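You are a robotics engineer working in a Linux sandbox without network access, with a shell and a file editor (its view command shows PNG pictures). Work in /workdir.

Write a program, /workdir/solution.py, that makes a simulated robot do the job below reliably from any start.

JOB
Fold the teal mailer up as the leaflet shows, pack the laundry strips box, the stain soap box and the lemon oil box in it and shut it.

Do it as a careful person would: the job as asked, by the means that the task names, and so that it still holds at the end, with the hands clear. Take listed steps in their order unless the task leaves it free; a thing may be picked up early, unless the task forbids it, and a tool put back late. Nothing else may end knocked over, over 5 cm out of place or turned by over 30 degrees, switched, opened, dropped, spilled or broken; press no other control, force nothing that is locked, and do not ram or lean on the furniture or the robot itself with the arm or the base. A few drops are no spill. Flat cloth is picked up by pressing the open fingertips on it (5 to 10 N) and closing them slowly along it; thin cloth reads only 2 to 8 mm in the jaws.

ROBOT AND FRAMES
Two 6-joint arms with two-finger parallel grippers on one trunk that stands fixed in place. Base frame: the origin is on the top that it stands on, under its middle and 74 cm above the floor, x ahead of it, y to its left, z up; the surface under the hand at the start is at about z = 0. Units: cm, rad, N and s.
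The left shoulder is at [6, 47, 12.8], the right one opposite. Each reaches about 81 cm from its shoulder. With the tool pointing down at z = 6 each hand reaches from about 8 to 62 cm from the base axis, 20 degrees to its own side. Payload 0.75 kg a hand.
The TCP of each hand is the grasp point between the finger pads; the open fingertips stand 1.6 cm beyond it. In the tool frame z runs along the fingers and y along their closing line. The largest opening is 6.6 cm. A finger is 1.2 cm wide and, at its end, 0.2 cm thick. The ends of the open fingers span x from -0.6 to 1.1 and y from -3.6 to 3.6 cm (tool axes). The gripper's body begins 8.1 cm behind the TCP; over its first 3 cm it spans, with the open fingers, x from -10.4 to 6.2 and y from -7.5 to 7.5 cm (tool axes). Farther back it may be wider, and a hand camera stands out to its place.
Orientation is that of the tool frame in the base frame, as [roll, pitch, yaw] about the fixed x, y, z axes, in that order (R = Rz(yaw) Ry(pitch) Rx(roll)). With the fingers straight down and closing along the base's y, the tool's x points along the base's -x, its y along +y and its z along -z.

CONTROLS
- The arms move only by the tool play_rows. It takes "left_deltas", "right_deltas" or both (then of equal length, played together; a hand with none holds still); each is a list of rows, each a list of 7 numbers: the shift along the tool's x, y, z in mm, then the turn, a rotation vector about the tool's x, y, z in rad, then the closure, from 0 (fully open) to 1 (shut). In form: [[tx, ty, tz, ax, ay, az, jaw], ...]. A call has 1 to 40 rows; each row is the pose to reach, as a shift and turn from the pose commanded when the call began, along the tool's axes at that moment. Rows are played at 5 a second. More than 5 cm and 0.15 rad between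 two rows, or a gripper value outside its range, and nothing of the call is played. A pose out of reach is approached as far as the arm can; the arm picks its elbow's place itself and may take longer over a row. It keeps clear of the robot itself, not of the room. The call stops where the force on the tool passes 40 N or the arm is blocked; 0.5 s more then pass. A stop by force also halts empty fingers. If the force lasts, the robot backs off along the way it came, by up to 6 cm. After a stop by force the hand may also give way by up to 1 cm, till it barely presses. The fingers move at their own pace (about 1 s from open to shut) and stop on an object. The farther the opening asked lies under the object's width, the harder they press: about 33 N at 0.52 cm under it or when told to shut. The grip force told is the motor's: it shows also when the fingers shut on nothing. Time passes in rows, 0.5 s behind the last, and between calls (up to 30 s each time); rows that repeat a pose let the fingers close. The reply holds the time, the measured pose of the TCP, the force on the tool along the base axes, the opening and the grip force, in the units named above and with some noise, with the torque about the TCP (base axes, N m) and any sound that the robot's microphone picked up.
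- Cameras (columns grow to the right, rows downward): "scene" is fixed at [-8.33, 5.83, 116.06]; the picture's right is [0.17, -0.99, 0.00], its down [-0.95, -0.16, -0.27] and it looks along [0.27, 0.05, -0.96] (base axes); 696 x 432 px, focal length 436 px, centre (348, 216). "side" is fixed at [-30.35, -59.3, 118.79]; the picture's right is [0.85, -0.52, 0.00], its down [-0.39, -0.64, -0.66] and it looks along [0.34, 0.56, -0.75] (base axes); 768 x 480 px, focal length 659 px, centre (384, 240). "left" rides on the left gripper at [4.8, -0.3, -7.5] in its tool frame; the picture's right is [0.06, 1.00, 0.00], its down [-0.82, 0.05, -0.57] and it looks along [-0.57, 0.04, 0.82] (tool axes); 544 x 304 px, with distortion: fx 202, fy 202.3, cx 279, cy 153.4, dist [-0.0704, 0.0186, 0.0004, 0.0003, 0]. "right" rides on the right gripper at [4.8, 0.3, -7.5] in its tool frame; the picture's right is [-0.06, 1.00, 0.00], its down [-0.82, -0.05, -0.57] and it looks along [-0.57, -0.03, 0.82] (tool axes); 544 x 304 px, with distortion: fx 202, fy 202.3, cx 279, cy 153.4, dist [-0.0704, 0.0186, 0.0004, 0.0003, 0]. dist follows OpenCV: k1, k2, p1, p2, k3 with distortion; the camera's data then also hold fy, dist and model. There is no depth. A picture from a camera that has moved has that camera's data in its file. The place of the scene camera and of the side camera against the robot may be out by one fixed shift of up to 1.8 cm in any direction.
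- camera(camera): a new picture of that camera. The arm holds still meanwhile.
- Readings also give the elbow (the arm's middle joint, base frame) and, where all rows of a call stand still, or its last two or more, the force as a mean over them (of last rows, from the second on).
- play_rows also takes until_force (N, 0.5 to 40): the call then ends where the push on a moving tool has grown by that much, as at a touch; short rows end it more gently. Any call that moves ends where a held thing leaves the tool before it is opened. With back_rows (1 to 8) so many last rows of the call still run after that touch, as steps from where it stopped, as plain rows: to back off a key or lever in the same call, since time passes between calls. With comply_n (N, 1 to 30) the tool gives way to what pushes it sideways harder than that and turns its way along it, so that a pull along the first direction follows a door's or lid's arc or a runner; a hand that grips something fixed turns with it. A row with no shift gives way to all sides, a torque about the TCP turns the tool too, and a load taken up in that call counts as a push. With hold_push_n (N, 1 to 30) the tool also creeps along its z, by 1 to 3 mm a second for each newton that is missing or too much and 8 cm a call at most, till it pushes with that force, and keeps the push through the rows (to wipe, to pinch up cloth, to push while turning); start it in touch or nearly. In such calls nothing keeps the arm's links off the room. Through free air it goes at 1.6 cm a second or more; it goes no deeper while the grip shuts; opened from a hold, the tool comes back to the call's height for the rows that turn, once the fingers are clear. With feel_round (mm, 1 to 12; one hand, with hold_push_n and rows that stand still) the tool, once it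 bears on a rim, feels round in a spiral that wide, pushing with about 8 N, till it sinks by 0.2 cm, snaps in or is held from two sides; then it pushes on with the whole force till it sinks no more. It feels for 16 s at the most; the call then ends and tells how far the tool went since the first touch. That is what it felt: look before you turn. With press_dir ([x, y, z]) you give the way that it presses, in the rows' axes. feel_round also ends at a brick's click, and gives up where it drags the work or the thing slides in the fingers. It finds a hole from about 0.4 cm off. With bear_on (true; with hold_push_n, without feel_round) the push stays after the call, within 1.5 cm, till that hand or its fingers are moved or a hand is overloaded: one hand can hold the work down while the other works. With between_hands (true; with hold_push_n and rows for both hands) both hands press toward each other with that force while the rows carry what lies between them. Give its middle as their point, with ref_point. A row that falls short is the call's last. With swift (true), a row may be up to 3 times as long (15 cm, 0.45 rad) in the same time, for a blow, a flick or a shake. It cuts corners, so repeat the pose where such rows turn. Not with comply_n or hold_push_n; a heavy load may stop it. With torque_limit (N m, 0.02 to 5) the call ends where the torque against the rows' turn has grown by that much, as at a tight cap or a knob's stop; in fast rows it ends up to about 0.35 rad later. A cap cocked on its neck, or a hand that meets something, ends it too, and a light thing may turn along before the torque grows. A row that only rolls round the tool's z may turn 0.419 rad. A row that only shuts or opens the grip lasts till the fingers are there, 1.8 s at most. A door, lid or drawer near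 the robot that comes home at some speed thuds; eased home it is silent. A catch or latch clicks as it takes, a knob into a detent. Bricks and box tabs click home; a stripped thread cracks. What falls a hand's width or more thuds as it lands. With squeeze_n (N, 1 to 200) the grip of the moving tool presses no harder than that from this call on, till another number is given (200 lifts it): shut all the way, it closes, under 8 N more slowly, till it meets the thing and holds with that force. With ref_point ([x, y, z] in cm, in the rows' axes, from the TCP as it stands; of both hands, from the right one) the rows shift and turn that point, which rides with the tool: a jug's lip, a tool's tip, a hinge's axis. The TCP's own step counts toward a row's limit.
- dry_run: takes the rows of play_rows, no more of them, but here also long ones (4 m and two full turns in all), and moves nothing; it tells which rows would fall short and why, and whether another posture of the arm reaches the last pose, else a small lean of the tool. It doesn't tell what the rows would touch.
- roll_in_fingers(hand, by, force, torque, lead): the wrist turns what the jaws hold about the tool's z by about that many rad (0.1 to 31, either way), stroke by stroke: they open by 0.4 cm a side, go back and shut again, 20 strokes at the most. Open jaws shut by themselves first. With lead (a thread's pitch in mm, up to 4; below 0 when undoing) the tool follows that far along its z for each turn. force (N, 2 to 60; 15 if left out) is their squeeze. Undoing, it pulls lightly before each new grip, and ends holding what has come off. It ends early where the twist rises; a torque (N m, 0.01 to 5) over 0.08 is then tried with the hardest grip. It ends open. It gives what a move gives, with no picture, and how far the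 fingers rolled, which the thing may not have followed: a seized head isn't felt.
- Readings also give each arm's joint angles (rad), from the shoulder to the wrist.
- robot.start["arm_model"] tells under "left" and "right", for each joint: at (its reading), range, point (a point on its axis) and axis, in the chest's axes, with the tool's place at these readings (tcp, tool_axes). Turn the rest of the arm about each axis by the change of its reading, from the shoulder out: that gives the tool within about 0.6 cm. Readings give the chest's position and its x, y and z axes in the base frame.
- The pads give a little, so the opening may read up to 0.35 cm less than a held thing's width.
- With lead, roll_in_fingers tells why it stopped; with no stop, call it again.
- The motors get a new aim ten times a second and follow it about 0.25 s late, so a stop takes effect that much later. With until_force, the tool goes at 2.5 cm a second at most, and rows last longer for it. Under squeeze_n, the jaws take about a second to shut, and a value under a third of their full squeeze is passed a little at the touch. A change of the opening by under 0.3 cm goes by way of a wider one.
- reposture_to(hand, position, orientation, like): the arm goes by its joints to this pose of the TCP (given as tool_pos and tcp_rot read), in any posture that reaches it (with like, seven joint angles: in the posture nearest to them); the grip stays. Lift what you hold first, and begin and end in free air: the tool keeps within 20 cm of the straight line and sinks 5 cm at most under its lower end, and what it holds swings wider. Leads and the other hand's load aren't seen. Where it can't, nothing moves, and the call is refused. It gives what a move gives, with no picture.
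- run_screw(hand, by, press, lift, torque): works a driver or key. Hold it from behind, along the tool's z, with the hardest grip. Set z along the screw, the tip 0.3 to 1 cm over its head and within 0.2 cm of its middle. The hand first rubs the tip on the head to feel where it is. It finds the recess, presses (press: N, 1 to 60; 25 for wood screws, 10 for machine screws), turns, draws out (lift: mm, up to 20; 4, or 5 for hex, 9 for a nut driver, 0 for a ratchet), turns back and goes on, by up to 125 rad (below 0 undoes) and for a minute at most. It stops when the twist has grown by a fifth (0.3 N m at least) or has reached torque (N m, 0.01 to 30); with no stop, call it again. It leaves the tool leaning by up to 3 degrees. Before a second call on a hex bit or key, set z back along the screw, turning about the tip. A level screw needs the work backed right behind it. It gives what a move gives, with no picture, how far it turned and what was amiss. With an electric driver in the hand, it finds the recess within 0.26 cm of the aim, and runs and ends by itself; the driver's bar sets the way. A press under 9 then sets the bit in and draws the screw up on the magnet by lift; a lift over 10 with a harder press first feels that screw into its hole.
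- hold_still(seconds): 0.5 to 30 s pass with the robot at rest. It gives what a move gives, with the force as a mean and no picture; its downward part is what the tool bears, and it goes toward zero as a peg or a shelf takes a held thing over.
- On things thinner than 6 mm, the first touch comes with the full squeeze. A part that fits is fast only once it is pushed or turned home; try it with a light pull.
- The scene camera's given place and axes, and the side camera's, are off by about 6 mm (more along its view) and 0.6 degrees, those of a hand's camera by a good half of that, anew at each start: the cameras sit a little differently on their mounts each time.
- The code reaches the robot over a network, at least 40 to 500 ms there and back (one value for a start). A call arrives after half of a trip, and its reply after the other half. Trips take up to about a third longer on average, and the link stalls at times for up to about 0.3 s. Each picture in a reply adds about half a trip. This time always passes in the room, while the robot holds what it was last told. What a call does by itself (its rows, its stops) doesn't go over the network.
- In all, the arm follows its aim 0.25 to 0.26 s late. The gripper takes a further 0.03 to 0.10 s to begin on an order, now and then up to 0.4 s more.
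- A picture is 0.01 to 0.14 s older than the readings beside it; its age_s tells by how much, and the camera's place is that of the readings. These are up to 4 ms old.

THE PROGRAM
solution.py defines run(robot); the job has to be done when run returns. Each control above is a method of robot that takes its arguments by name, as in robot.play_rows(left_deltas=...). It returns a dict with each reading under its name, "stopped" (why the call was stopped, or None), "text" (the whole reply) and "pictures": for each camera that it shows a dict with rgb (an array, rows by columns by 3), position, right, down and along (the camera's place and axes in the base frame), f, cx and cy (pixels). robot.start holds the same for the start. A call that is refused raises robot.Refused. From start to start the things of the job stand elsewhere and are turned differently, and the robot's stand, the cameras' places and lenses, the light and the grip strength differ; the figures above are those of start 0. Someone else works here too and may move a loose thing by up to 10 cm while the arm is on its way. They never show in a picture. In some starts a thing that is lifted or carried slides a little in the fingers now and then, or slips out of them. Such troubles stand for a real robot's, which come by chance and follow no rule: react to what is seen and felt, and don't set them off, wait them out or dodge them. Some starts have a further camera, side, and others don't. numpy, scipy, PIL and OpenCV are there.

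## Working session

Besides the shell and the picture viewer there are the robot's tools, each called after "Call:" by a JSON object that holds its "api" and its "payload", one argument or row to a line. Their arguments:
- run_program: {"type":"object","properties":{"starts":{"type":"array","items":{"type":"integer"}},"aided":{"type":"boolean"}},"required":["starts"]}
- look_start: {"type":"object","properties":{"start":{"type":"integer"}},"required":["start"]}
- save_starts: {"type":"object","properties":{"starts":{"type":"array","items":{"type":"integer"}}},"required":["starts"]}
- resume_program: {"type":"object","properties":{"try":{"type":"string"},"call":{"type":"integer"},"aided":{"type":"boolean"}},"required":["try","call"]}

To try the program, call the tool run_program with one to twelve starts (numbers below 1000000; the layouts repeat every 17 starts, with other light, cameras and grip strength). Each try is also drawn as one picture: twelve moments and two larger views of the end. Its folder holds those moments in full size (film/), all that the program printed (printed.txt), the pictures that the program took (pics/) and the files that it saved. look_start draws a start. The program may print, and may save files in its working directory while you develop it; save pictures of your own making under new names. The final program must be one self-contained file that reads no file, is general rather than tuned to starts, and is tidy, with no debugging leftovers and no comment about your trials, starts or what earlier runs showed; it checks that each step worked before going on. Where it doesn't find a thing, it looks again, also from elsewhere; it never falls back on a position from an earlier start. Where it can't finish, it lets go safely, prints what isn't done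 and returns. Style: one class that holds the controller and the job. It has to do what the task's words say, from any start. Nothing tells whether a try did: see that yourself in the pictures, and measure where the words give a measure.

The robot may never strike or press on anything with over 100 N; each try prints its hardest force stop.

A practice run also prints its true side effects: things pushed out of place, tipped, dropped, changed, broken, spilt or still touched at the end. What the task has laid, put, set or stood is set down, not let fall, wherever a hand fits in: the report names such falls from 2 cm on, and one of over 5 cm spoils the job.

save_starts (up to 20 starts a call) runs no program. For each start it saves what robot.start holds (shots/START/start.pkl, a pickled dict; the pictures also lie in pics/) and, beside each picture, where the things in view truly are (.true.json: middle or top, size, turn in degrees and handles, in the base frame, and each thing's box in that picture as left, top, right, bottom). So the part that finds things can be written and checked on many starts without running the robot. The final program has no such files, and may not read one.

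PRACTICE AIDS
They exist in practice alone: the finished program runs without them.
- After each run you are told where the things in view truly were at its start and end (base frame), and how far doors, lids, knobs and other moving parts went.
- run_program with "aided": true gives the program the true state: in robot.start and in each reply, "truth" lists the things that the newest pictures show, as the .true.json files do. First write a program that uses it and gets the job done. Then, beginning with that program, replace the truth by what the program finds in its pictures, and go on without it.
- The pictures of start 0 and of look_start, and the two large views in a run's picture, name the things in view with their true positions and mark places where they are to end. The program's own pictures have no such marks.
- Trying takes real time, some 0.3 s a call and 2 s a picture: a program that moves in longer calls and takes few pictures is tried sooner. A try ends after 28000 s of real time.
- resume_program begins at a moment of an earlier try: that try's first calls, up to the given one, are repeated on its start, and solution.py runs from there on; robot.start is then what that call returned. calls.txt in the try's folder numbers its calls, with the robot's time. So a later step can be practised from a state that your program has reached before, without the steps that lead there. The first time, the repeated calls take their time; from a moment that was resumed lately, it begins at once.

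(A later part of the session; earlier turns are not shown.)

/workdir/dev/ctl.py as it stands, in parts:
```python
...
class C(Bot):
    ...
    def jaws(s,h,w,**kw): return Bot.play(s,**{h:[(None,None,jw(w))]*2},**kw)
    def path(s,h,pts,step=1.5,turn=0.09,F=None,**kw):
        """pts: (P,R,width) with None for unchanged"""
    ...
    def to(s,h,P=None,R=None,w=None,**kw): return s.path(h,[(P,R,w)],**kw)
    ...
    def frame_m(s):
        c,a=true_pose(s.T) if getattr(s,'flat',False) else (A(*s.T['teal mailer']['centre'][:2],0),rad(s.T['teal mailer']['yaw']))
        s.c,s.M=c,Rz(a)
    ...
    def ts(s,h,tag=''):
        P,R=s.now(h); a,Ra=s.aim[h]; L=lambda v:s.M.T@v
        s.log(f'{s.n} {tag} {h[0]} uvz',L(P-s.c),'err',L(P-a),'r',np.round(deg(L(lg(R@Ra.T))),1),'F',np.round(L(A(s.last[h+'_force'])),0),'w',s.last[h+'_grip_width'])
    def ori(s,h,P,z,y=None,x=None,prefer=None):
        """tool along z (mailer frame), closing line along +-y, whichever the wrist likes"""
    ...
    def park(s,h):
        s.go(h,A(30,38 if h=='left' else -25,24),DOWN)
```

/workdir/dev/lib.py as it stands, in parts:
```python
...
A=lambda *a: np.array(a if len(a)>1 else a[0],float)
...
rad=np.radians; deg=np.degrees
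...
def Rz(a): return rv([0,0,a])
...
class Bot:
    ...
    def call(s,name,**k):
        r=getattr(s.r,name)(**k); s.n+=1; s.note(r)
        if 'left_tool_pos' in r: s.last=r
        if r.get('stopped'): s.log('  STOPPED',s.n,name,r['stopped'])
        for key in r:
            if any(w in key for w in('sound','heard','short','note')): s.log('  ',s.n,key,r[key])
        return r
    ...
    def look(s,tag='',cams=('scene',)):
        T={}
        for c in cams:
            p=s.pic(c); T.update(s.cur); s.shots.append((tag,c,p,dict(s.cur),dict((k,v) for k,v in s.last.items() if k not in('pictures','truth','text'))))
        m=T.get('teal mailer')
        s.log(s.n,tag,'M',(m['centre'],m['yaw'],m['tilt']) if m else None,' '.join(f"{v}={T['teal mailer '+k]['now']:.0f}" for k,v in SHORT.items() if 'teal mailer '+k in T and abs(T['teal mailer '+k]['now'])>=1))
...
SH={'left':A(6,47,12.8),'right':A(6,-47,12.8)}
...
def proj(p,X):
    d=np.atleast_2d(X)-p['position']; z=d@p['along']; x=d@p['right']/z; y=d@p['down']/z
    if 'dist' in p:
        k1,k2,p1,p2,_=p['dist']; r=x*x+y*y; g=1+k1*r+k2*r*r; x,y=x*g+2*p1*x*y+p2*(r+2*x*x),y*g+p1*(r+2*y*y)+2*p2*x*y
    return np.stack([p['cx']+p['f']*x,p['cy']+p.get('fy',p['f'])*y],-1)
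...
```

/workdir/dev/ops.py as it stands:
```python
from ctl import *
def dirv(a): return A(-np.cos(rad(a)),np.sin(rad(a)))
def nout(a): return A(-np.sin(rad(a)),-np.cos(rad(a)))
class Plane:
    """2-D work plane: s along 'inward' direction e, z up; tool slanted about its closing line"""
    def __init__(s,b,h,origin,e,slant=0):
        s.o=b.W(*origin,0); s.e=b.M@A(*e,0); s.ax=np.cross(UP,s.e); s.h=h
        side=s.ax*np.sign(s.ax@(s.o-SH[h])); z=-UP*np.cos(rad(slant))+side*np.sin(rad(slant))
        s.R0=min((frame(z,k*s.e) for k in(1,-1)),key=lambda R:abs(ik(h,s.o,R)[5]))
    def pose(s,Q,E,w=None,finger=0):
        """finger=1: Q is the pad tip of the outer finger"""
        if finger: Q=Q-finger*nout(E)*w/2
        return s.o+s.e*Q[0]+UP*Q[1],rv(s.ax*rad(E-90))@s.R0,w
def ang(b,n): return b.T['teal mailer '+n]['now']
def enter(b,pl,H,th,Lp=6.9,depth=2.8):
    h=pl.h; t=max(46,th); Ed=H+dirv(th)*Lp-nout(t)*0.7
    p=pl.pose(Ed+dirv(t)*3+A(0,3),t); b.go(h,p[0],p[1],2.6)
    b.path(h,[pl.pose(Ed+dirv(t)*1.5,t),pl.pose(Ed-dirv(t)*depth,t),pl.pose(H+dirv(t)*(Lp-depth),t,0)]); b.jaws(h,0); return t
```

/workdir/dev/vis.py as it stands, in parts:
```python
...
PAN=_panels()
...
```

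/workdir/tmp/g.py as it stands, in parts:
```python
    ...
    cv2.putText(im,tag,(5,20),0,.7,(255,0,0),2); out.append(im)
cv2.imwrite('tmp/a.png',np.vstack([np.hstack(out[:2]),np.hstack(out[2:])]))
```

View /workdir/tmp/v.png

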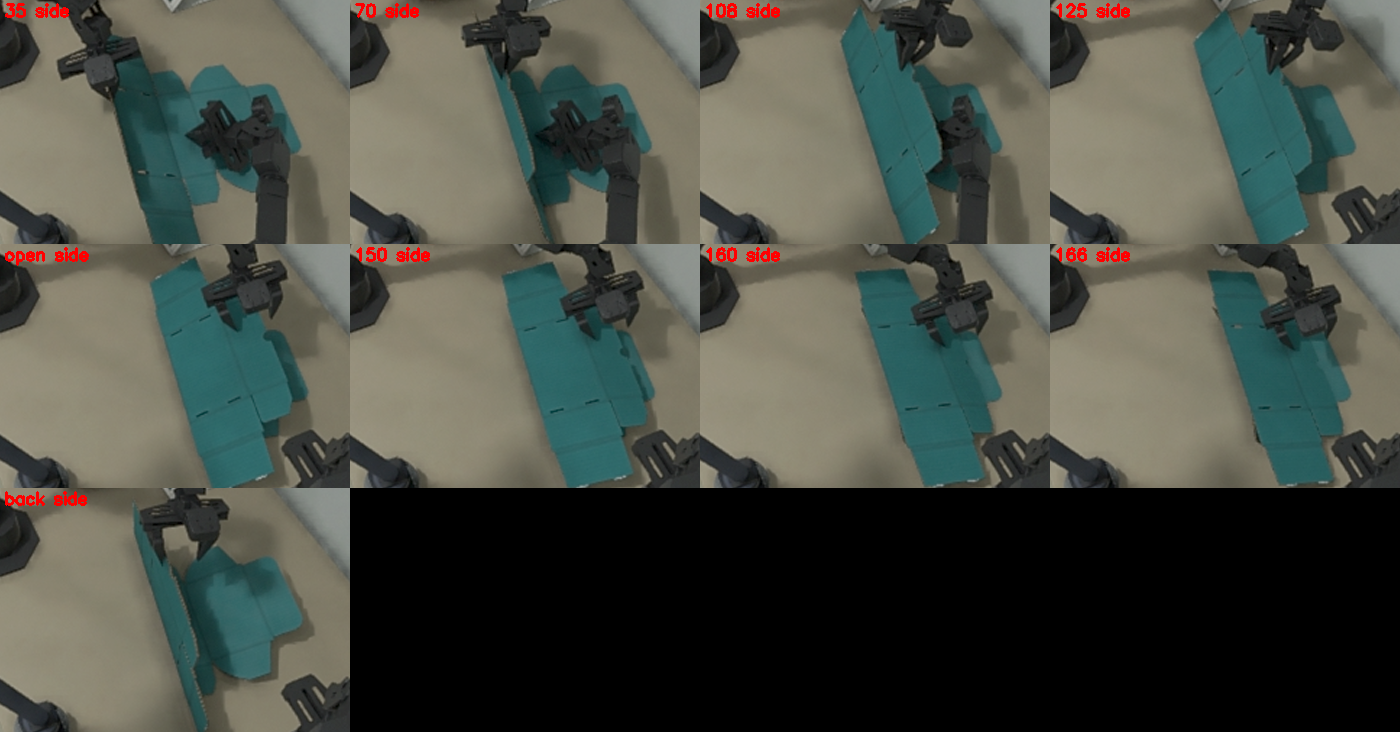

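```bash
cd /workdir; cat runs/021_start2/log.txt; cat dev/old1.py; cat dev/fake.py; cat dev/view.py; cat dev/vis.py; ls start0 start0/pics pics | head -40
```

```text
2 start M ([25.8, 13.9, 0.2], -104.0, 0) F=21
8 pinched M ([26.2, 13.6, 0.2], -103.0, 0) F=57
12 hold r uvz [ 0.21 10.08  0.27] err [ 0.21 -0.22 -0.28] r [-1.  -0.3 -0.2] F [ 8. -3. 14.] w 0.0
13 35 l uvz [-3.09 -5.36 11.33] err [-0.09 -0.26 -0.13] r [-0.5  0.2  0.4] F [-4. -4. -1.] w 0.19
13  r uvz [ 0.22 10.2   0.28] err [ 0.22 -0.1  -0.27] r [-1.  -0.2 -0.3] F [ 6. -2. 14.] w 0.0
15 35 M ([27.2, 13.2, 3.7], -103.0, 33) F=44 B=32
16 70 l uvz [-3.24  1.95 16.39] err [-0.24 -0.18  0.11] r [-0.3  0.1  0.6] F [-5. -6.  2.] w 0.2
16  r uvz [ 0.22 10.33  0.27] err [ 0.22  0.03 -0.28] r [-1.  -0.2 -0.4] F [ 5. -1. 13.] w 0.0
18 70 M ([30.3, 12.5, 6.1], -102.0, 68) F=26 B=68
19 108 l uvz [-3.51 11.44 16.48] err [-0.51 -0.04  0.21] r [-0.7  0.3  0.9] F [-7. -9.  2.] w 0.18
19  r uvz [ 0.21 10.42  0.25] err [ 0.21  0.12 -0.3 ] r [-1.1 -0.3 -0.5] F [ 5. -1. 13.] w 0.0
21 108 M ([34.4, 11.5, 6.3], -102.0, 106) F=4 B=106
24 left M ([34.6, 11.0, 6.4], -102.0, 104) F=4 B=104
25  l uvz [-3.1  15.11 15.07] err [-0.1   0.11  0.54] r [ 0.4 -0.3  0.7] F [-2. -4.  5.] w 0.2
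26 125 M ([36.4, 10.6, 5.6], -102.0, 122) F=-12 B=122
27  l uvz [-3.02 22.71 11.43] err [-0.02  0.1   0.45] r [ 0.4 -0.2  0.1] F [1. 5. 3.] w 6.62
29 open M ([38.7, 10.1, 4.9], -104.0, 143) F=8 B=136 Lid=8 eLB=-1
30  l uvz [-3.05 25.28  7.96] err [-0.05  0.61  0.71] r [ 1.1 -0.6  0.8] F [-2. -2.  5.] w 6.57
31 150 M ([39.9, 9.8, 4.9], -103.0, 167) Lo=-1 F=19 B=139 Lid=28 eLB=-4
32  l uvz [-2.99 26.04  5.12] err [0.01 0.56 0.58] r [ 1.1 -0.6  0.4] F [-0. -1.  2.] w 6.54
33 160 M ([40.6, 9.5, 4.6], -103.0, 174) F=17 B=140 Lid=46 eLB=-7
34  l uvz [-3.03 26.26  3.7 ] err [-0.03  0.53  0.85] r [ 1.2 -0.8  0.6] F [1. 2. 8.] w 6.55
35 166 M ([40.9, 9.4, 4.1], -103.0, 164) B=142 Lid=54 eLB=-11
38 back M ([30.7, 11.7, 6.5], -102.0, 85) F=5 B=85 Lid=22
from ctl import *
def edge(b,h,H,d,Lp,slant=0,t0=1.9,top=55,cl=1.5,f=10):
    """H hinge point (u,v), d outward"""
    b.frame_m(); M=b.M; H=b.W(*H,0.15); d=M@A(*d,0); ax=np.cross(d,UP)
    z=rv(d*rad(slant))@-UP; R=min((frame(z,s*d) for s in(1,-1)),key=lambda R:abs(ik(h,H,R)[5])); R=rv(-ax*rad(t0))@R
    zc=0.6*abs(np.sin(rad(slant)))+0.15+0.15
    P=H+d*(Lp+0.3-3.3); P[2]=zc
    b.go(h,P+5*UP,R,6.6); b.to(h,P+0.8*UP); b.to(h,P,F=A(0,0,-f),step=0.3); b.ts(h,'down'); b.look('down',(h,))
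    dz=b.now(h)[0][2]-P[2]; P=P-d*0.4
    b.path(h,[(P,R,6.6-cl)]*3,F=A(0,0,-f)); b.ts(h,'shut'); b.log(b.last[h+'_gripper_force'])
    t=0
    for th in(9,18,33,top):
        b.path(h,[(H+rv(ax*rad(a))@(P-H),rv(ax*rad(a))@R) for a in np.arange(t+3,th+.1,3)],F=A(0,0,-f)); t=th; b.ts(h,f'{th}'); b.log(b.last[h+'_gripper_force']); b.look(f'{th}',(h,))
        if b.last[h+'_gripper_force']<2: b.to(h,b.aim[h][0]+4*UP); return False
    b.path(h,[(H+rv(ax*rad(a))@(P-H)+UP*dz,rv(ax*rad(a))@R) for a in np.arange(top,top-28,-4)]); b.to(h,w=6.6)
    b.by(h,-b.aim[h][1][:,2]*6); b.look('rel',(h,'scene')); return True
def pinchfold(b,h,H0,d0,name,tops,Lp=6.9,r=3.5,slant=0):
    def setup():
        b.look('rest',(h,)); b.frame_m(); M=b.M; H=b.W(*H0,0.15); d=M@A(*d0,0); ax=np.cross(d,UP)
        z=rv(UP*rad(slant))@-d; R0=min((frame(z,s*UP) for s in(1,-1)),key=lambda R:abs(ik(h,H,rv(ax*1.5)@R)[5]))
        return H,d,ax,z,R0,b.T['teal mailer '+name]['now']
    first=True
    for top in tops:
        H,d,ax,z,R0,th=setup()
        at=lambda th,r=r:(H+rv(ax*rad(th))@(d*r)+0.1*UP,rv(ax*rad(th))@R0)
        if th<42:
            t=46; R=at(t)[1]; n=rv(ax*rad(t))@UP; E=at(th,Lp)[0]+n*0.7; zt=R[:,2]
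            if first: b.go(h,E-zt*3+3*UP,R,2.6)
            b.to(h,E-zt*1.5,R,2.6); b.to(h,E+zt*2.5); b.path(h,[(*at(t,Lp-2.5),0)]); b.jaws(h,0); rr=Lp-2.5
        else: t=th; rr=r; b.to(h,*at(th,rr)); b.jaws(h,0)
        first=False
        b.path(h,[at(x,rr) for x in np.linspace(t,top,12)[1:]]); b.ts(h,f'top{top}'); b.log(b.last[h+'_wrist_torque']); b.look(f'top{top}',('scene',))
        th=0.7*(top-25)+4
        b.path(h,[at(t,rr) for t in np.linspace(top,th,6)[1:]]); b.jaws(h,3.5)
    b.to(h,*at(th,9)); setup()
def go(b):
    pinchfold(b,'left',(-3,-6.4),(0,-1),'front wall',(90,105,120,135))
    b.call('hold_still',seconds=30); b.look('wait',('left',))
"""kinematics-only stand-in: checks reach, joint ranges and hand clearance of dev/exp.py"""
import sys,os,pickle,traceback; sys.path.insert(0,'/workdir/dev')
from lib import *
import ctl,exp
def hull(p,R):
    P=[(0,0,1.4,.3),(0,0,-1,1.4),(0,0,-3,2.2),(0,0,-5.2,3.1),(.5,0,-8.6,2.6),(.5,3.5,-8.6,2.3),(.5,-3.5,-8.6,2.3),(.5,6.2,-8.6,1.9),(.5,-6.2,-8.6,1.9),(-9,0,-11.8,3.0),(-5,0,-12.5,1.5),(5.4,0,-8.2,1.2),(-1,0,-11.5,3.3),(-1,0,-16,3.3),(0,0,-20,3.3)]
    return A([p+R@A(x[:3]) for x in P]),A([x[3] for x in P])
class Fake:
    def __init__(s,d):
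        s.start=pickle.load(open(d,'rb')); s.l={k:v for k,v in s.start.items() if k not in('pictures',)}; s.n=0
        s.p={h:(A(s.l[h+'_tool_pos']),Rot.from_euler('xyz',s.l[h+'_tcp_rot']).as_matrix()) for h in SH}; s.warn={}
    def set(s,h,p,R):
        q=ik(h,p,R); s.p[h]=(p,R)
        if q is None: print('call',s.n,h,'unreachable',p); return
        if abs(q[3])>2.6 or abs(q[5])>2.9 or not .2<q[4]<2.15 or q[1]>1.2 or q[2]<0.3: s.warn[s.n,h,'q']=np.round(q,2)
        j=q*(A(-1,1,1,-1,1,-1) if h=='left' else 1); s.l[h+'_joint angles']=[j[0],j[1],0,*j[2:]]; s.l[h+'_tool_pos']=p; s.l[h+'_tcp_rot']=Rot.from_matrix(R).as_euler('xyz')
        (a,ra),(b,rb)=hull(*s.p['left']),hull(*s.p['right']); d=(np.linalg.norm(a[:,None]-b,axis=2)-ra[:,None]-rb).min()
        if d<1.5: s.warn[s.n,'clear']=min(round(d,1),s.warn.get((s.n,'clear'),9))
        a,ra=hull(p,R); z=(a[1:,2]-ra[1:]).min()
        if z<0.0: s.warn[s.n,h,'table']=round(z,1)
    def reposture_to(s,hand,position,orientation,**k): s.n+=1; s.set(hand,A(position),Rot.from_euler('xyz',orientation).as_matrix()); return dict(s.l)
    def play_rows(s,**k):
        s.n+=1; p0=dict(s.p)
        for h in SH:
            for r in k.get(h+'_deltas',[]): s.set(h,p0[h][0]+p0[h][1]@A(r[:3])/10,p0[h][1]@rv(r[3:6])); s.l[h+'_grip_width']=6.6*(1-r[6])
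        return dict(s.l)
    def hold_still(s,**k): s.n+=1; return dict(s.l)
    def camera(s,camera): s.n+=1; return dict(truth=s.l.get('truth'),pictures={camera:None})
if __name__=='__main__':
    os.chdir('/workdir/tmp'); f=Fake(sys.argv[1] if len(sys.argv)>1 else 'fake.pkl'); b=ctl.C(f)
    try: exp.go(b)
    except Exception: print(traceback.format_exc()[-600:])
    print('calls',f.n); [print(k,v) for k,v in f.warn.items()]
import sys,pickle,glob,os,numpy as np,cv2
def latest(): return sorted(glob.glob('/workdir/runs/*'),key=os.path.getmtime)[-1]
def crop(p,c,size,out):
    d=np.array(c,float)-p['position']; z=d@p['along']; u=p['cx']+p['f']*(d@p['right'])/z; v=p['cy']+p['f']*(d@p['down'])/z
    r=size/2*p['f']/z; k=out[0]/(2*r)
    M=np.array([[k,0,out[0]/2-k*u],[0,k,out[1]/2-k*v]])
    return cv2.warpAffine(p['rgb'],M,out,flags=cv2.INTER_CUBIC)
if __name__=='__main__':
    import argparse
    ap=argparse.ArgumentParser(); ap.add_argument('-r',default=None); ap.add_argument('-s',type=float,default=70); ap.add_argument('-c',default=None); ap.add_argument('-n',type=int,default=3); ap.add_argument('-w',type=int,default=440); ap.add_argument('-i',default=None); ap.add_argument('-k',default=None); ap.add_argument('-q',action='store_true')
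    a=ap.parse_args(); d=latest() if a.r is None else glob.glob(f'/workdir/runs/{int(a.r):03d}_*')[0]
    if not a.q: print(d); print(open(d+'/log.txt').read())
    S=pickle.load(open(d+'/shots.pkl','rb')); out=(a.w,int(a.w*0.7)); T=[]; c=[20,10,3]
    if a.k: S=[s for s in S if s[1] in a.k.split(',')]
    if a.i: S=eval('S['+a.i+']') if ':' in a.i else [S[int(i)] for i in a.i.split(',')]
    for tag,cam,p,tr,last in S:
        if 'teal mailer' in tr: c=np.array(tr['teal mailer']['centre'])+[3,0,4]
        if a.c: c=eval(a.c)
        if cam in('scene','side'): im=crop(p,c,a.s,out)
        else:
            im=p['rgb'][::-1,::-1]; w=int(im.shape[0]/0.7); x=(im.shape[1]-w)//2; im=cv2.resize(im[:,x:x+w],out,interpolation=cv2.INTER_CUBIC)
        im=(255*(im[:,:,::-1]/255.)**0.75).astype(np.uint8).copy(); cv2.putText(im,f'{tag} {cam}',(4,16),0,0.55,(0,0,255),2); T.append(im)
    while len(T)%a.n: T.append(T[0]*0)
    cv2.imwrite('/workdir/tmp/v.png',np.vstack([np.hstack(T[i:i+a.n]) for i in range(0,len(T),a.n)]))
from lib import *
from scipy.ndimage import map_coordinates
MID=0.15
def _half(pts): return pts+[(-u,v) for u,v in pts[::-1]]
def _panels():
    P={}
    def add(n,par,piv,ax,pts): P[n]=(par,A(*piv,MID),A(*ax,0),A([(u,v,MID) for u,v in pts]))
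    add('base',None,(0,0),(1,0),_half([(10.33,-6.4),(10.33,6.4)]))
    add('F','base',(0,-6.4),(-1,0),_half([(0.01,-12.3),(0.7,-12.6),(1.0,-13.3),(10,-13.3),(10,-6.4)]))
    add('B','base',(0,6.4),(1,0),_half([(10,6.4),(10,13.5)]))
    add('Lid','B',(0,13.5),(1,0),_half([(9.2,13.5),(9.2,25.97)]))
    add('Tk','Lid',(0,25.97),(1,0),_half([(8.65,25.97),(8.65,30.4),(8.4,31.4),(7.7,32.1),(6.65,32.4)]))
    ear=[(10,6.75),(15.4,6.75),(15.75,7.1),(15.75,11.7),(13.45,12.95),(10,13.2)]
    wing=[(9.2,13.9),(10.6,14.35),(11.45,14.8),(12.7,15.8),(13.8,17.1),(14.7,18.4),(15.2,19.2),(15.2,23.2),(9.2,25.3)]
    for s,n in((1,'R'),(-1,'L')):
        m=lambda pts,t=1:[(s*u,t*v) for u,v in pts][::s*t]
        add(n+'o','base',(s*10.33,0),(0,-s),m([(10.33,-6.45),(17.42,-6.45),(17.42,6.45),(10.33,6.45)]))
        add(n+'t',n+'o',(s*17.42,0),(0,-s),m([(17.42,-6.1),(18.09,-6.1),(18.09,6.1),(17.42,6.1)]))
        add(n+'i',n+'t',(s*18.09,0),(0,-s),m([(18.09,-6.05),(24.8,-5.75),(24.8,5.75),(18.09,6.05)]))
        add('e'+n+'F','F',(s*10,0),(0,-s),m(ear,-1)); add('e'+n+'B','B',(s*10,0),(0,-s),m(ear))
        add('w'+n,'Lid',(s*9.2,0),(0,-s),m(wing))
    return P
PAN=_panels()
def frames(ang):
    F={}
    for n,(par,piv,ax,pts) in PAN.items():
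        if par is None: F[n]=(np.eye(3),np.zeros(3)); continue
        R0,t0=F[par]; R=rv(ax*rad(ang.get(n,0))); F[n]=(R0@R,t0+R0@(piv-R@piv))
    return F
def teal(rgb):
    x=cv2.GaussianBlur(rgb.astype(np.float32),(0,0),0.6); return ((x[...,1]+x[...,2])/2-x[...,0])/(x[...,1]+12),x.max(2)
def flat_edges(step=0.6):
    X=[];N=[]
    polys=[p[3][:,:2].astype(np.float32) for p in PAN.values()]
    for pts in polys:
        for a,b in zip(pts,np.roll(pts,-1,0)):
            L=np.linalg.norm(b-a); d=(b-a)/L; n=A(d[1],-d[0]); k=max(1,int(L/step))
            for t in(np.arange(k)+.5)/k:
                x=a+(b-a)*t
                if all(cv2.pointPolygonTest(q,tuple(map(float,x+n*e)),False)<0 for q in polys for e in(0.1,0.5,0.9)): X.append([*x,0.3]); N.append([*n,0])
    return A(X),A(N)
EX,EN=flat_edges()
def find_edges(p,T,X,N,rng):
    """nearest teal->not teal step along the normal"""
    t,br=T; d=X-p['position']; z=d@p['along']; ok=(z>1)&(np.linalg.norm(d,axis=1)<z*2.1)
    z0=np.where(ok,1,np.nan); uv=proj(p,X); tang=proj(p,X+0.05*np.cross([0,0,1],N))-uv; n=np.stack([tang[:,1],-tang[:,0]],1); n/=np.linalg.norm(n,axis=1)[:,None]
    n*=np.sign(((proj(p,X+0.05*N)-uv)*n).sum(1))[:,None]
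    s=np.arange(-rng-3,rng+3.01,0.5); G=uv[:,None]+n[:,None]*s[None,:,None]-0.5
    v=map_coordinates(t,[G[...,1],G[...,0]],order=1,cval=np.nan); w=map_coordinates(br,[G[...,1],G[...,0]],order=1,cval=np.nan)
    inner,outer=v[:,:-12],v[:,12:]; c=(v[:,5:-7]-v[:,7:-5])
    good=(inner>0.33)&(outer<0.12)&(w[:,12:]>0.75*w[:,:-12])&(w[:,12:]>55)
    c=np.where(good,c,-1); c[~np.isfinite(c)]=-1; k=np.argmax(c*(1-0.3*np.abs(s[6:-6])/rng),1); i=np.arange(len(X))
    ok&=c[i,k]>0.04
    mid=(inner[i,k]+outer[i,k])/2; seg=v[i[:,None],k[:,None]+np.arange(13)]
    pos=s[k]+0.5*(np.clip((seg-outer[i,k][:,None])/(inner[i,k]-outer[i,k])[:,None],0,1)[:,1:-1].sum(1)+0.5)
    return ok,uv+n*pos[:,None],n
def moved(p,x):
    q=dict(p); R=rv(x[3:]); q['position']=p['position']+x[:3]
    for k in('right','down','along'): q[k]=R@p[k]
    return q
from scipy.optimize import least_squares
def fit_cam(p,c,a,x=None,ranges=(25,16,10,6,4,3)):
    T=teal(p['rgb']); X=c+EX@Rz(a).T; N=EN@Rz(a).T; x=np.zeros(6) if x is None else x
    for rng in ranges:
        ok,m,n=find_edges(moved(p,x),T,X,N,rng)
        f=lambda x:np.r_[((proj(moved(p,x),X[ok])-m[ok])*n[ok]).sum(1),x/A(2,2,2,.1,.1,.1)*(1 if rng<7 else 4)]
        r=least_squares(f,x,loss='cauchy',f_scale=max(0.5,rng/6)); x=r.x
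    return x,ok.sum(),np.median(np.abs(r.fun[:-6])),np.sqrt(np.diag(np.linalg.inv(r.jac.T@r.jac)))*0.5,(X[ok],m[ok],n[ok])
def draw(p,c,a,ang={},im=None,k=1,col=(255,0,255)):
    im=cv2.resize(p['rgb'][:,:,::-1],None,fx=k,fy=k) if im is None else im
    for n,(R,t) in frames(ang).items():
        pts=PAN[n][3]; X=np.concatenate([np.linspace(u,v,6) for u,v in zip(pts,np.roll(pts,-1,0))]); X=c+(X@R.T+t)@Rz(a).T
        d=X-p['position']; ok=np.linalg.norm(d,axis=1)<2.1*(d@p['along']); uv=(proj(p,X)*k-.5).round().astype(int)
        for i in range(len(X)-1):
            if ok[i] and ok[i+1]: cv2.line(im,tuple(uv[i].tolist()),tuple(uv[i+1].tolist()),col,1)
    return im
pics:

start0:
pics

start0/pics:
000_left.json
000_left.png
000_right.json
000_right.png
000_scene.json
000_scene.png
000_side.json
000_side.png
```

View /workdir/start0/pics/000_side.png

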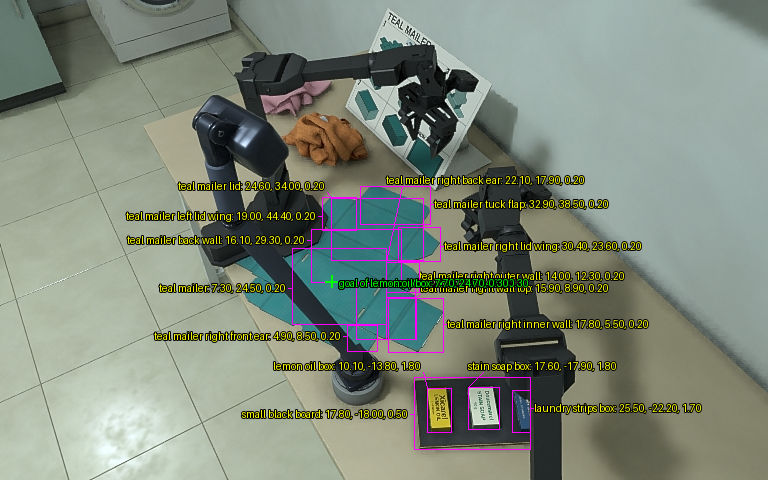

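```bash
cd /workdir; python -c "
import json
d=json.load(open('shots/2/pics/000_scene.true.json'))
d=d if isinstance(d,list) else d.get('things',d)
for t in d: print(t)
" | cut -c1-420; cat runs/021_start2/printed.txt | tail -20; ls runs/021_start2
```

```text
{'name': 'teal mailer', 'centre': [10.8, 20.3, 0.2], 'size': [20.6, 12.8, 0.3], 'yaw': -111.0, 'tilt': 0, 'foot_top_z': [0.0, 0.3], 'box': [309, 222, 409, 297]}
{'name': 'laundry strips box', 'centre': [27.7, -22.1, 1.7], 'size': [10.0, 5.4, 1.6], 'yaw': -76.0, 'tilt': 0, 'foot_top_z': [0.9, 2.5], 'box': [502, 150, 552, 186]}
{'name': 'teal mailer inside', 'top': [11.2, 20.2, 0.3], 'size': [16.2, 10.1], 'yaw': -111.0}
{'name': 'stain soap box', 'centre': [18.9, -24.3, 1.8], 'size': [7.8, 4.8, 1.7], 'yaw': -76.0, 'tilt': 0, 'foot_top_z': [0.9, 2.6], 'box': [523, 186, 564, 218]}
{'name': 'lemon oil box', 'centre': [10.7, -26.4, 1.8], 'size': [8.2, 3.6, 1.7], 'yaw': -76.0, 'tilt': 0, 'foot_top_z': [0.9, 2.6], 'box': [540, 221, 581, 249]}
{'name': 'teal mailer tuck flap', 'centre': [38.0, 9.8, 0.2], 'handles': [[40.3, 8.9, 0.2]], 'moves': 'turns', 'axis': [-0.36, -0.93, 0.0], 'pivot': [35.0, 10.9, 0.2], 'now': -0.0, 'shut_open': [90.0, 0.0], 'box': [351, 128, 424, 165]}
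{'name': 'teal mailer lid', 'centre': [29.2, 13.2, 0.2], 'moves': 'turns', 'axis': [-0.36, -0.93, 0.0], 'pivot': [23.4, 15.5, 0.2], 'now': -0.0, 'shut_open': [90.0, 0.0], 'box': [335, 148, 422, 214]}
{'name': 'teal mailer right lid wing', 'centre': [25.0, 2.1, 0.2], 'handles': [[25.2, -0.9, 0.2]], 'moves': 'turns', 'axis': [-0.93, 0.36, 0.0], 'pivot': [25.8, 4.7, 0.2], 'now': 0.0, 'shut_open': [90.0, 0.0], 'box': [411, 169, 445, 213]}
{'name': 'teal mailer left lid wing', 'centre': [33.6, 24.2, 0.2], 'handles': [[35.8, 26.3, 0.2]], 'moves': 'turns', 'axis': [0.93, -0.36, 0.0], 'pivot': [32.4, 21.8, 0.2], 'now': 0.0, 'shut_open': [90.0, 0.0], 'box': [325, 150, 348, 194]}
{'name': 'teal mailer back wall', 'centre': [20.1, 16.7, 0.2], 'moves': 'turns', 'axis': [-0.36, -0.93, 0.0], 'pivot': [16.8, 18.0, 0.2], 'now': -0.0, 'shut_open': [90.0, 0.0], 'box': [324, 194, 414, 243]}
{'name': 'small black board', 'centre': [19.2, -24.3, 0.5], 'size': [14.0, 26.0, 0.9], 'yaw': -76.0, 'tilt': 0, 'foot_top_z': [0.0, 0.9], 'box': [491, 144, 593, 264]}
{'name': 'teal mailer right back ear', 'centre': [15.3, 4.8, 0.2], 'handles': [[14.1, 2.8, 0.2]], 'moves': 'turns', 'axis': [-0.93, 0.36, 0.0], 'pivot': [16.6, 7.4, 0.2], 'now': 0.0, 'shut_open': [90.0, 0.0], 'box': [408, 216, 437, 248]}
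{'name': 'teal mailer left back ear', 'centre': [24.6, 28.8, 0.2], 'handles': [[25.1, 31.1, 0.2]], 'moves': 'turns', 'axis': [0.93, -0.36, 0.0], 'pivot': [23.8, 26.0, 0.2], 'now': 0.0, 'shut_open': [90.0, 0.0], 'box': [302, 194, 332, 221]}
{'name': 'teal mailer right outer wall', 'centre': [5.8, 7.4, 0.2], 'moves': 'turns', 'axis': [-0.93, 0.36, 0.0], 'pivot': [7.1, 10.7, 0.2], 'now': 0.0, 'shut_open': [90.0, 0.0], 'box': [396, 244, 439, 306]}
{'name': 'teal mailer left outer wall', 'centre': [15.9, 33.3, 0.2], 'moves': 'turns', 'axis': [0.93, -0.36, 0.0], 'pivot': [14.6, 30.0, 0.2], 'now': 0.0, 'shut_open': [90.0, 0.0], 'box': [280, 216, 323, 275]}
{'name': 'teal mailer right wall top', 'centre': [4.4, 3.8, 0.2], 'moves': 'turns', 'axis': [-0.93, 0.36, 0.0], 'pivot': [4.5, 4.1, 0.2], 'now': 0.0, 'shut_open': [90.0, 0.0], 'box': [427, 252, 441, 305]}
calls.txt
film
film.png
log.txt
pics
printed.txt
shots.pkl
solution.py
state.pkl
```

```bash
cd /workdir; cat > dev/exp.py <<'E'
from ops import *
def go(b):
    L='left'
    b.look('start',('left','scene')); b.frame_m(); H=A(0,0.15); r=4.1
    mk=lambda:Plane(b,L,(-3,-6.4),(0,1),slant=10)
    pl=mk(); t=enter(b,pl,H,ang(b,'front wall'))
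    pin=lambda a:pl.pose(H+dirv(a)*r,a)
    def swing(a,c): b.path(L,[pin(x) for x in np.linspace(a,c,12)[1:]])
    swing(t,130); b.look('130',('scene',)); swing(130,66); b.jaws(L,3); b.look('rest',(L,)); b.jaws(L,0)
    swing(66,130); b.call('hold_still',seconds=30); b.look('130 dwell',('scene',)); swing(130,66); b.jaws(L,3); b.look('rest',(L,))
    for top in(145,158,172):
        b.frame_m(); pl=mk(); th=ang(b,'front wall'); b.to(L,*pin(th)[:2]); b.jaws(L,0); swing(th,130)
        prs=lambda a,k=1:pl.pose(H+dirv(a)*r+nout(a)*0.15,130-42*k,0.3+5.5*k,1)
        b.path(L,[prs(130+10*k,k) for k in np.linspace(0,1,8)[1:]]+[prs(a) for a in np.linspace(140,top,6)[1:]]); b.ts(L); b.look(f'top{top}',(L,'side'))
        b.path(L,[prs(a) for a in np.linspace(top,125,6)[1:]]+[pl.pose(H+dirv(85)*r,85,5.8)]); b.look('rest',(L,'side'))
E
python dev/fake.py f2.pkl
```

```text
calls 45
(19, 'left', 'table') -3.1
(20, 'left', 'table') -3.1
(21, 'left', 'table') -0.2
(28, 'left', 'table') -3.1
(29, 'left', 'table') -3.1
(30, 'left', 'table') -0.2
(37, 'left', 'table') -3.1
(38, 'left', 'table') -3.1
(39, 'left', 'table') -0.2
```

Call:
{"api": "resume_program", "payload": {
  "try": "019_start2",
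  "call": 44,
  "aided": true
}}

```text
start 2: the program ran to its end; ended at 153 s after 45 calls; force stops 0; side effects: sample box front is still touched; picture: runs/022_start2/film.png
truly, at the start (base frame, cm): teal mailer middle [10.8, 20.3, 0.2], turned -111.0 degrees; laundry strips box middle [27.7, -22.1, 1.7], turned -76.0 degrees; teal mailer inside top [11.2, 20.2, 0.3], turned -111.0 degrees; stain soap box middle [18.9, -24.3, 1.8], turned -76.0 degrees; lemon oil box middle [10.7, -26.4, 1.8], turned -76.0 degrees; teal mailer tuck flap middle [38.0, 9.8, 0.2], turned to -0.0 degrees (shut 90.0, open 0.0); teal mailer lid middle [29.2, 13.2, 0.2], turned to -0.0 degrees (shut 90.0, open 0.0); teal mailer right lid wing middle [25.0, 2.1, 0.2], turned to 0.0 degrees (shut 90.0, open 0.0); teal mailer left lid wing middle [33.6, 24.2, 0.2], turned to 0.0 degrees (shut 90.0, open 0.0); teal mailer back wall middle [20.1, 16.7, 0.2], turned to -0.0 degrees (shut 90.0, open 0.0); small black board middle [19.2, -24.3, 0.5], turned -76.0 degrees; teal mailer right back ear middle [15.3, 4.8, 0.2], turned to 0.0 degrees (shut 90.0, open 0.0); teal mailer left back ear middle [24.6, 28.8, 0.2], turned to 0.0 degrees (shut 90.0, open 0.0); teal mailer right outer wall middle [5.8, 7.4, 0.2], turned to 0.0 degrees (shut 90.0, open 0.0); teal mailer left outer wall middle [15.9, 33.3, 0.2], turned to 0.0 degrees (shut 90.0, open 0.0); teal mailer right wall top middle [4.4, 3.8, 0.2], turned to 0.0 degrees (shut 90.0, open 0.0)
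truly, at the end (base frame, cm): teal mailer middle [36.2, 10.4, 0.2], turned -120.0 degrees; laundry strips box middle [27.7, -22.1, 1.7], turned -76.0 degrees; teal mailer inside top [36.5, 10.2, 0.3], turned -120.0 degrees; stain soap box middle [18.9, -24.3, 1.8], turned -76.0 degrees; lemon oil box middle [10.7, -26.4, 1.8], turned -76.0 degrees; teal mailer front wall middle [29.6, 14.2, 3.5], turned to 71.0 degrees (shut 90.0, open 0.0); teal mailer right front ear middle [23.3, 3.0, 3.4], turned to -0.1 degrees (shut 90.0, open 0.0); teal mailer left outer wall middle [43.0, 22.5, 0.2], turned to 0.0 degrees (shut 90.0, open 0.0); teal mailer right outer wall middle [29.3, -1.6, 0.2], turned to -0.0 degrees (shut 90.0, open 0.0); teal mailer left wall top middle [45.0, 25.9, 0.2], turned to 0.0 degrees (shut 90.0, open 0.0); teal mailer back wall middle [44.8, 5.5, 0.2], turned to -0.0 degrees (shut 90.0, open 0.0); teal mailer right wall top middle [27.4, -5.0, 0.2], turned to 0.0 degrees (shut 90.0, open 0.0); teal mailer left inner wall middle [46.9, 29.2, 0.2], turned to -0.0 degrees (shut 90.0, open 0.0); teal mailer left back ear middle [51.1, 16.8, 0.2], turned to 0.3 degrees (shut 90.0, open 0.0); teal mailer right back ear middle [38.3, -5.6, 0.2], turned to 0.6 degrees (shut 90.0, open 0.0); teal mailer right inner wall middle [25.5, -8.4, 0.2], turned to 0.0 degrees (shut 90.0, open 0.0)
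truly, parts that move: teal mailer tuck flap turns from 90 (shut) to 0 (open) degrees: -0 at the start, -0 to -0 on the way, -0 at the end; teal mailer lid turns from 90 (shut) to 0 (open) degrees: -0 at the start, -0 to -0 on the way, -0 at the end; teal mailer right lid wing turns from 90 (shut) to 0 (open) degrees: 0 at the start, 0 to 0 on the way, 0 at the end; teal mailer left lid wing turns from 90 (shut) to 0 (open) degrees: 0 at the start, 0 to 0 on the way, 0 at the end; teal mailer back wall turns from 90 (shut) to 0 (open) degrees: -0 at the start, -0 to 0.6 on the way, -0 at the end; teal mailer right back ear turns from 90 (shut) to 0 (open) degrees: 0 at the start, 0 to 0.7 on the way, 0.6 at the end; teal mailer left back ear turns from 90 (shut) to 0 (open) degrees: 0 at the start, 0 to 0.3 on the way, 0.3 at the end; teal mailer right outer wall turns from 90 (shut) to 0 (open) degrees: 0 at the start, 0 to 0.4 on the way, -0 at the end
```

```bash
cd /workdir; python dev/view.py -k side,left -n 4 -w 350 -s 45 -i 3:
```

```text
/workdir/runs/022_start2
2 start M ([25.8, 13.9, 0.2], -104.0, 0) F=21
8 130 M ([26.2, 13.5, 0.2], -104.0, 0) F=129
11 rest M ([25.7, 13.6, 0.2], -105.0, 0) F=65
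15 130 dwell M ([25.9, 13.3, 0.2], -105.0, 0) F=129
18 rest M ([25.7, 13.6, 0.2], -105.0, 0) F=66
22  l uvz [-2.95 -0.37  2.56] err [ 0.05 -0.14 -0.17] r [-0.1  0.2 -0. ] F [-2. -2.  1.] w 5.8
24 top145 M ([29.5, 12.2, 0.2], -107.0, 0) F=79
27 rest M ([29.2, 12.3, 0.2], -107.0, 0) F=72
31  l uvz [-2.87  0.24  1.95] err [ 0.13 -0.01  0.02] r [-0.   0.  -0.2] F [-2. -4.  1.] w 5.84
33 top158 M ([33.4, 11.1, 0.2], -111.0, 0) F=80
36 rest M ([32.7, 11.3, 0.2], -111.0, 0) F=72
40  l uvz [-2.9   0.54  1.04] err [ 0.1  -0.    0.07] r [-0.  -0.   0.1] F [-1. -4.  1.] w 5.84
42 top172 M ([37.0, 10.1, 0.2], -120.0, 0) F=81
45 rest M ([36.2, 10.4, 0.2], -120.0, 0) F=71
```

```bash
cd /workdir; cat > tmp/lay.py <<'E'
import sys,json,glob; sys.path.insert(0,'/workdir/dev')
from vis import *
ims=[]
for s in range(17):
    st=pickle.load(open(f'shots/{s}/start.pkl','rb')); p=st['pictures']['scene']
    k=3; xs=np.arange(75,-25,-1/k); ys=np.arange(70,-50,-1/k)
    X=np.stack([*np.meshgrid(xs,ys,indexing='ij'),np.zeros((len(xs),len(ys)))],-1)
    uv=proj(p,X.reshape(-1,3)).reshape(len(xs),len(ys),2).astype(np.float32)
    im=cv2.remap(p['rgb'][:,:,::-1],uv[...,0]-.5,uv[...,1]-.5,cv2.INTER_LINEAR).copy()
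    P=lambda x,y:(int((70-y)*k),int((75-x)*k))
    for n,(par,piv,ax,pts) in PAN.items():
        W=A(24,18,0)+pts@Rz(rad(-90)).T; cv2.polylines(im,[np.array([P(*w[:2]) for w in W])],True,(255,0,255),1)
    for h in SH: cv2.circle(im,P(*SH[h][:2]),57*k,(0,255,255),1)
    cv2.putText(im,str(s),(4,20),0,0.7,(0,0,255),2); ims.append(im)
ims.append(ims[0]*0);ims+= [ims[0]*0]*2
cv2.imwrite('tmp/a.png',np.vstack([np.hstack(ims[i:i+5]) for i in range(0,20,5)]))
E
python tmp/lay.py
```

```text
(no output)
```

View /workdir/tmp/a.png

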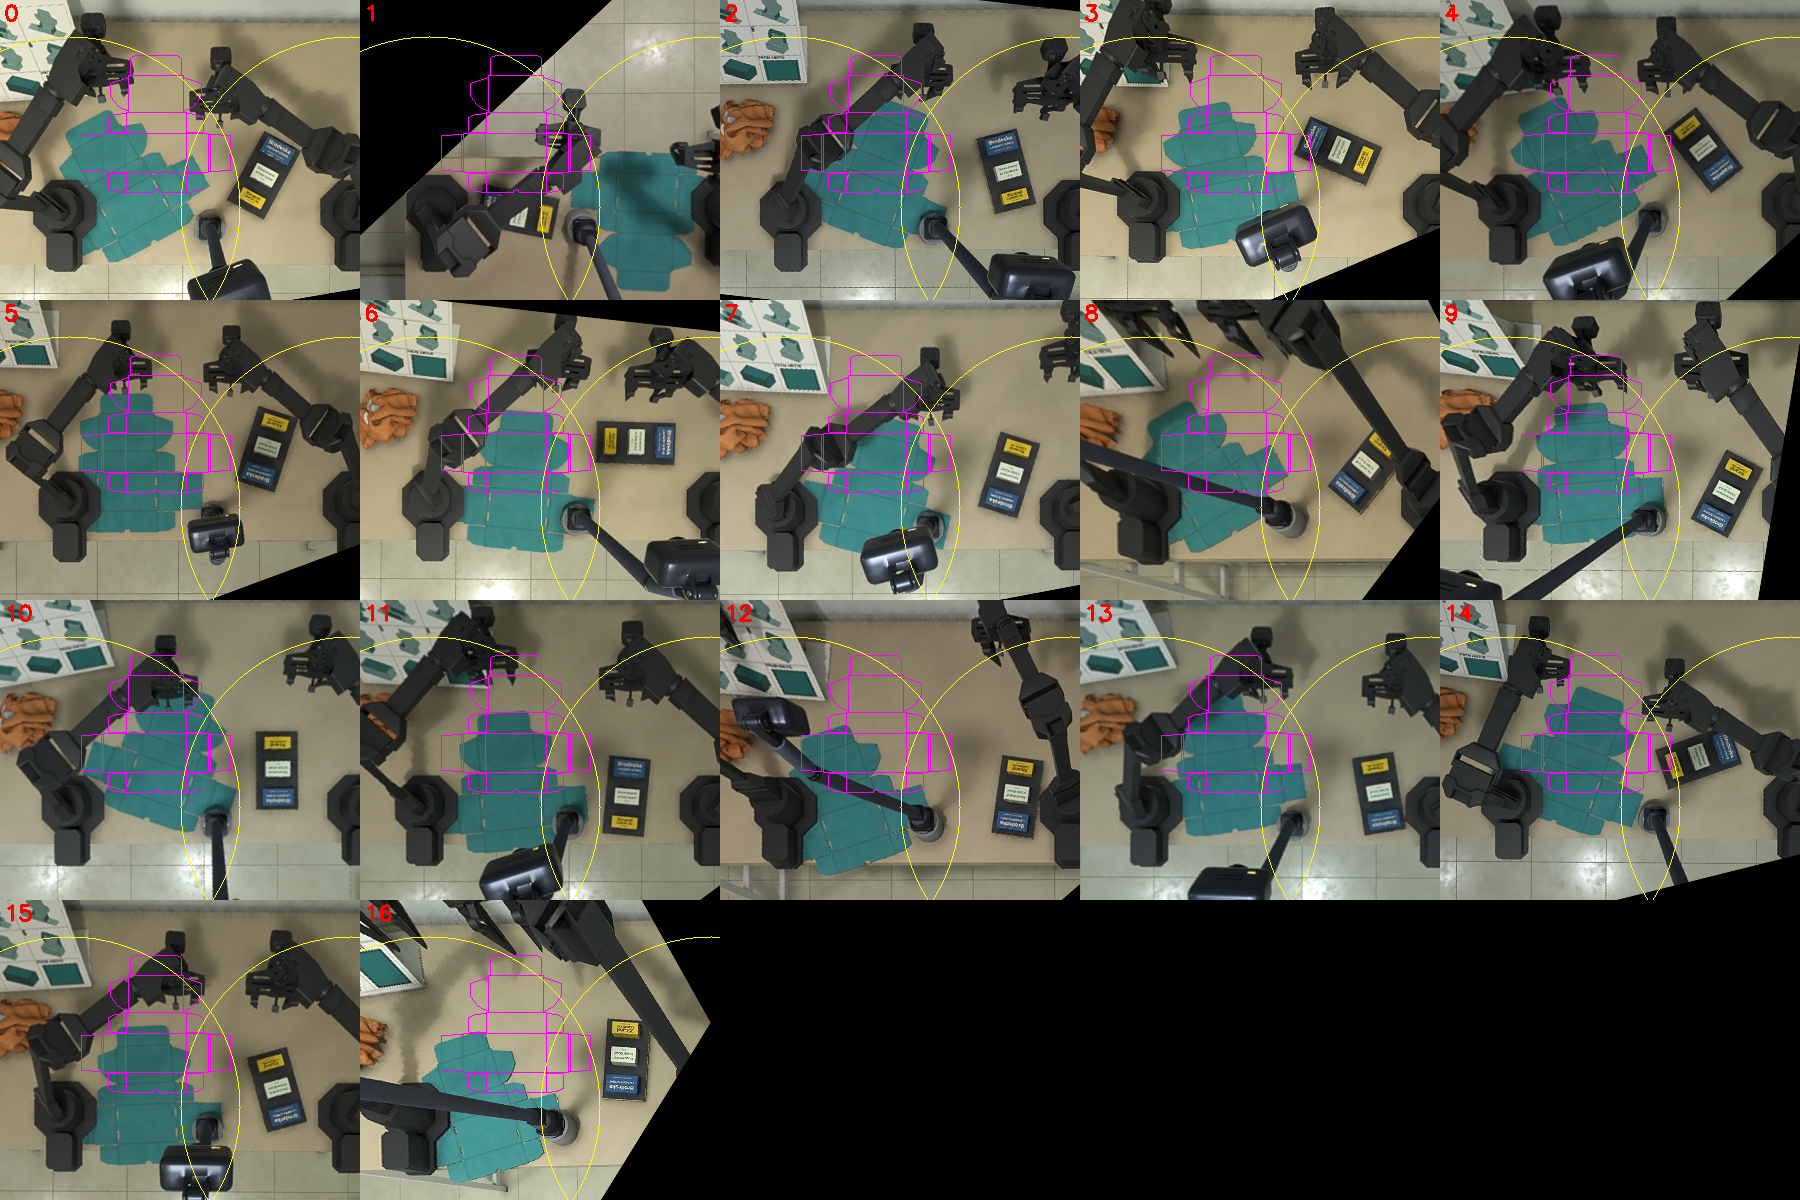

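```bash
cd /workdir; cat > dev/exp.py <<'E'
from ops import *
def go(b):
    L,Rr='left','right'
    b.look('start',('left','scene')); b.frame_m(); W=b.W
    pl=Plane(b,L,(-2,0),(0,1),slant=20); O=A(6.4,0.15); Pb=lambda be:O+12.8*dirv(be)
    r=3.2; t=enter(b,pl,Pb(0),ang(b,'front wall'),depth=6.9-r)
    b.path(L,[pl.pose(Pb(0)+dirv(a)*r,a) for a in np.linspace(t,60,4)])
    b.look('pinched'); b.frame_m(); pl=Plane(b,L,(-2,0),(0,1),slant=20)
    P=W(1,10.3,0.55); Rh=b.ori(Rr,P,(-0.58,-0.45,-0.69),x=(0.45,-0.58,0),prefer=(0.45,-0.58,0))
    b.go(Rr,P+6*UP,Rh,0); b.to(Rr,P+1*UP); b.to(Rr,P,F=A(0,0,-10),step=0.4); b.ts(Rr,'hold')
    E=lambda be:np.interp(be,[0,100,140],[60,105,132])
    pin=lambda be:pl.pose(Pb(be)+dirv(E(be))*r,E(be))
    sw=lambda a,c:b.path(L,[pin(x) for x in np.linspace(a,c,int(abs(a-c)/5)+2)[1:]])
    sw(0,104)
    b.path(Rr,[(P+0.7*UP,),(P+0.7*UP+b.M@A(9,5,2),),(P+b.M@A(22,8,10),)]); b.park(Rr)
    for a,c in((104,128),(128,140)): sw(a,c); b.ts(L); b.look(str(c),('side',))
    sw(140,0); b.look('down',('side','scene')); b.frame_m(); pl=Plane(b,L,(-2,0),(0,1),slant=20)
    fr=lambda a,c:b.path(L,[pl.pose(Pb(0)+dirv(x)*r,x) for x in np.linspace(a,c,int(abs(a-c)/5)+2)[1:]])
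    for a,c in((60,120),(120,138)): fr(a,c); b.ts(L); b.look(str(c),('side','scene'))
    fr(138,72); b.jaws(L,3); b.to(L,*pl.pose(Pb(0)+dirv(72)*12,72)[:2]); b.park(L); b.look('end',('side','scene'))
E
python dev/fake.py f2.pkl
```

```text
          ~~~~~~^^^^^^^^^^^^^^^^^^^^^^^^^^^^^^^^^^^^^^^^^^^^^^^^^^^^^^^^^^^^
  File "/workdir/dev/ctl.py", line 39, in path
    for j in range(1,n+1): rows.append((*s.motor(h,a[0]+(b[0]-a[0])*j/n,a[1]@rv(d*j/n),F),a[2]+(b[2]-a[2])*j/n))
                                         ~~~~~~~^^^^^^^^^^^^^^^^^^^^^^^^^^^^^^^^^^^^^^^^^
  File "/workdir/dev/ctl.py", line 23, in motor
    if q is None: raise ValueError(f'{h} cannot reach {P} {reach(h,P-R@TIP,R):.1f}')
                  ^^^^^^^^^^^^^^^^^^^^^^^^^^^^^^^^^^^^^^^^^^^^^^^^^^^^^^^^^^^^^^^^^^
ValueError: left cannot reach [42.72 11.36 12.23] 61.5

calls 17
(5, 'left', 'table') -0.1
```

```bash
cd /workdir; sed -i 's/\[60,105,132\]/[60,105,120]/' dev/exp.py; python dev/fake.py f2.pkl
```

```text
          ~~~~~~^^^^^^^^^^^^^^^^^^^^^^^^^^^^^^^^^^^^^^^^^^^^^^^^^^^^^^^^^^^^
  File "/workdir/dev/ctl.py", line 39, in path
    for j in range(1,n+1): rows.append((*s.motor(h,a[0]+(b[0]-a[0])*j/n,a[1]@rv(d*j/n),F),a[2]+(b[2]-a[2])*j/n))
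                                         ~~~~~~~^^^^^^^^^^^^^^^^^^^^^^^^^^^^^^^^^^^^^^^^^
  File "/workdir/dev/ctl.py", line 23, in motor
    if q is None: raise ValueError(f'{h} cannot reach {P} {reach(h,P-R@TIP,R):.1f}')
                  ^^^^^^^^^^^^^^^^^^^^^^^^^^^^^^^^^^^^^^^^^^^^^^^^^^^^^^^^^^^^^^^^^^
ValueError: left cannot reach [43.62 11.12 11.15] 60.6

calls 17
(5, 'left', 'table') -0.1
```

```bash
cd /workdir; sed -i 's/\[60,105,120\]/[60,105,130]/; s/pin=lambda be:pl.pose(Pb(be)+dirv(E(be))\*r,E(be))/pin=lambda be:pl.pose(Pb(be)+dirv(E(be))*r-A(np.interp(be,[104,140],[0,8]),0),E(be))/' dev/exp.py; python dev/fake.py f2.pkl
```

```text
calls 34
(5, 'left', 'table') -0.1
(23, 'left', 'q') [-1.27 -0.2   2.58  0.65  0.2   0.07]
```

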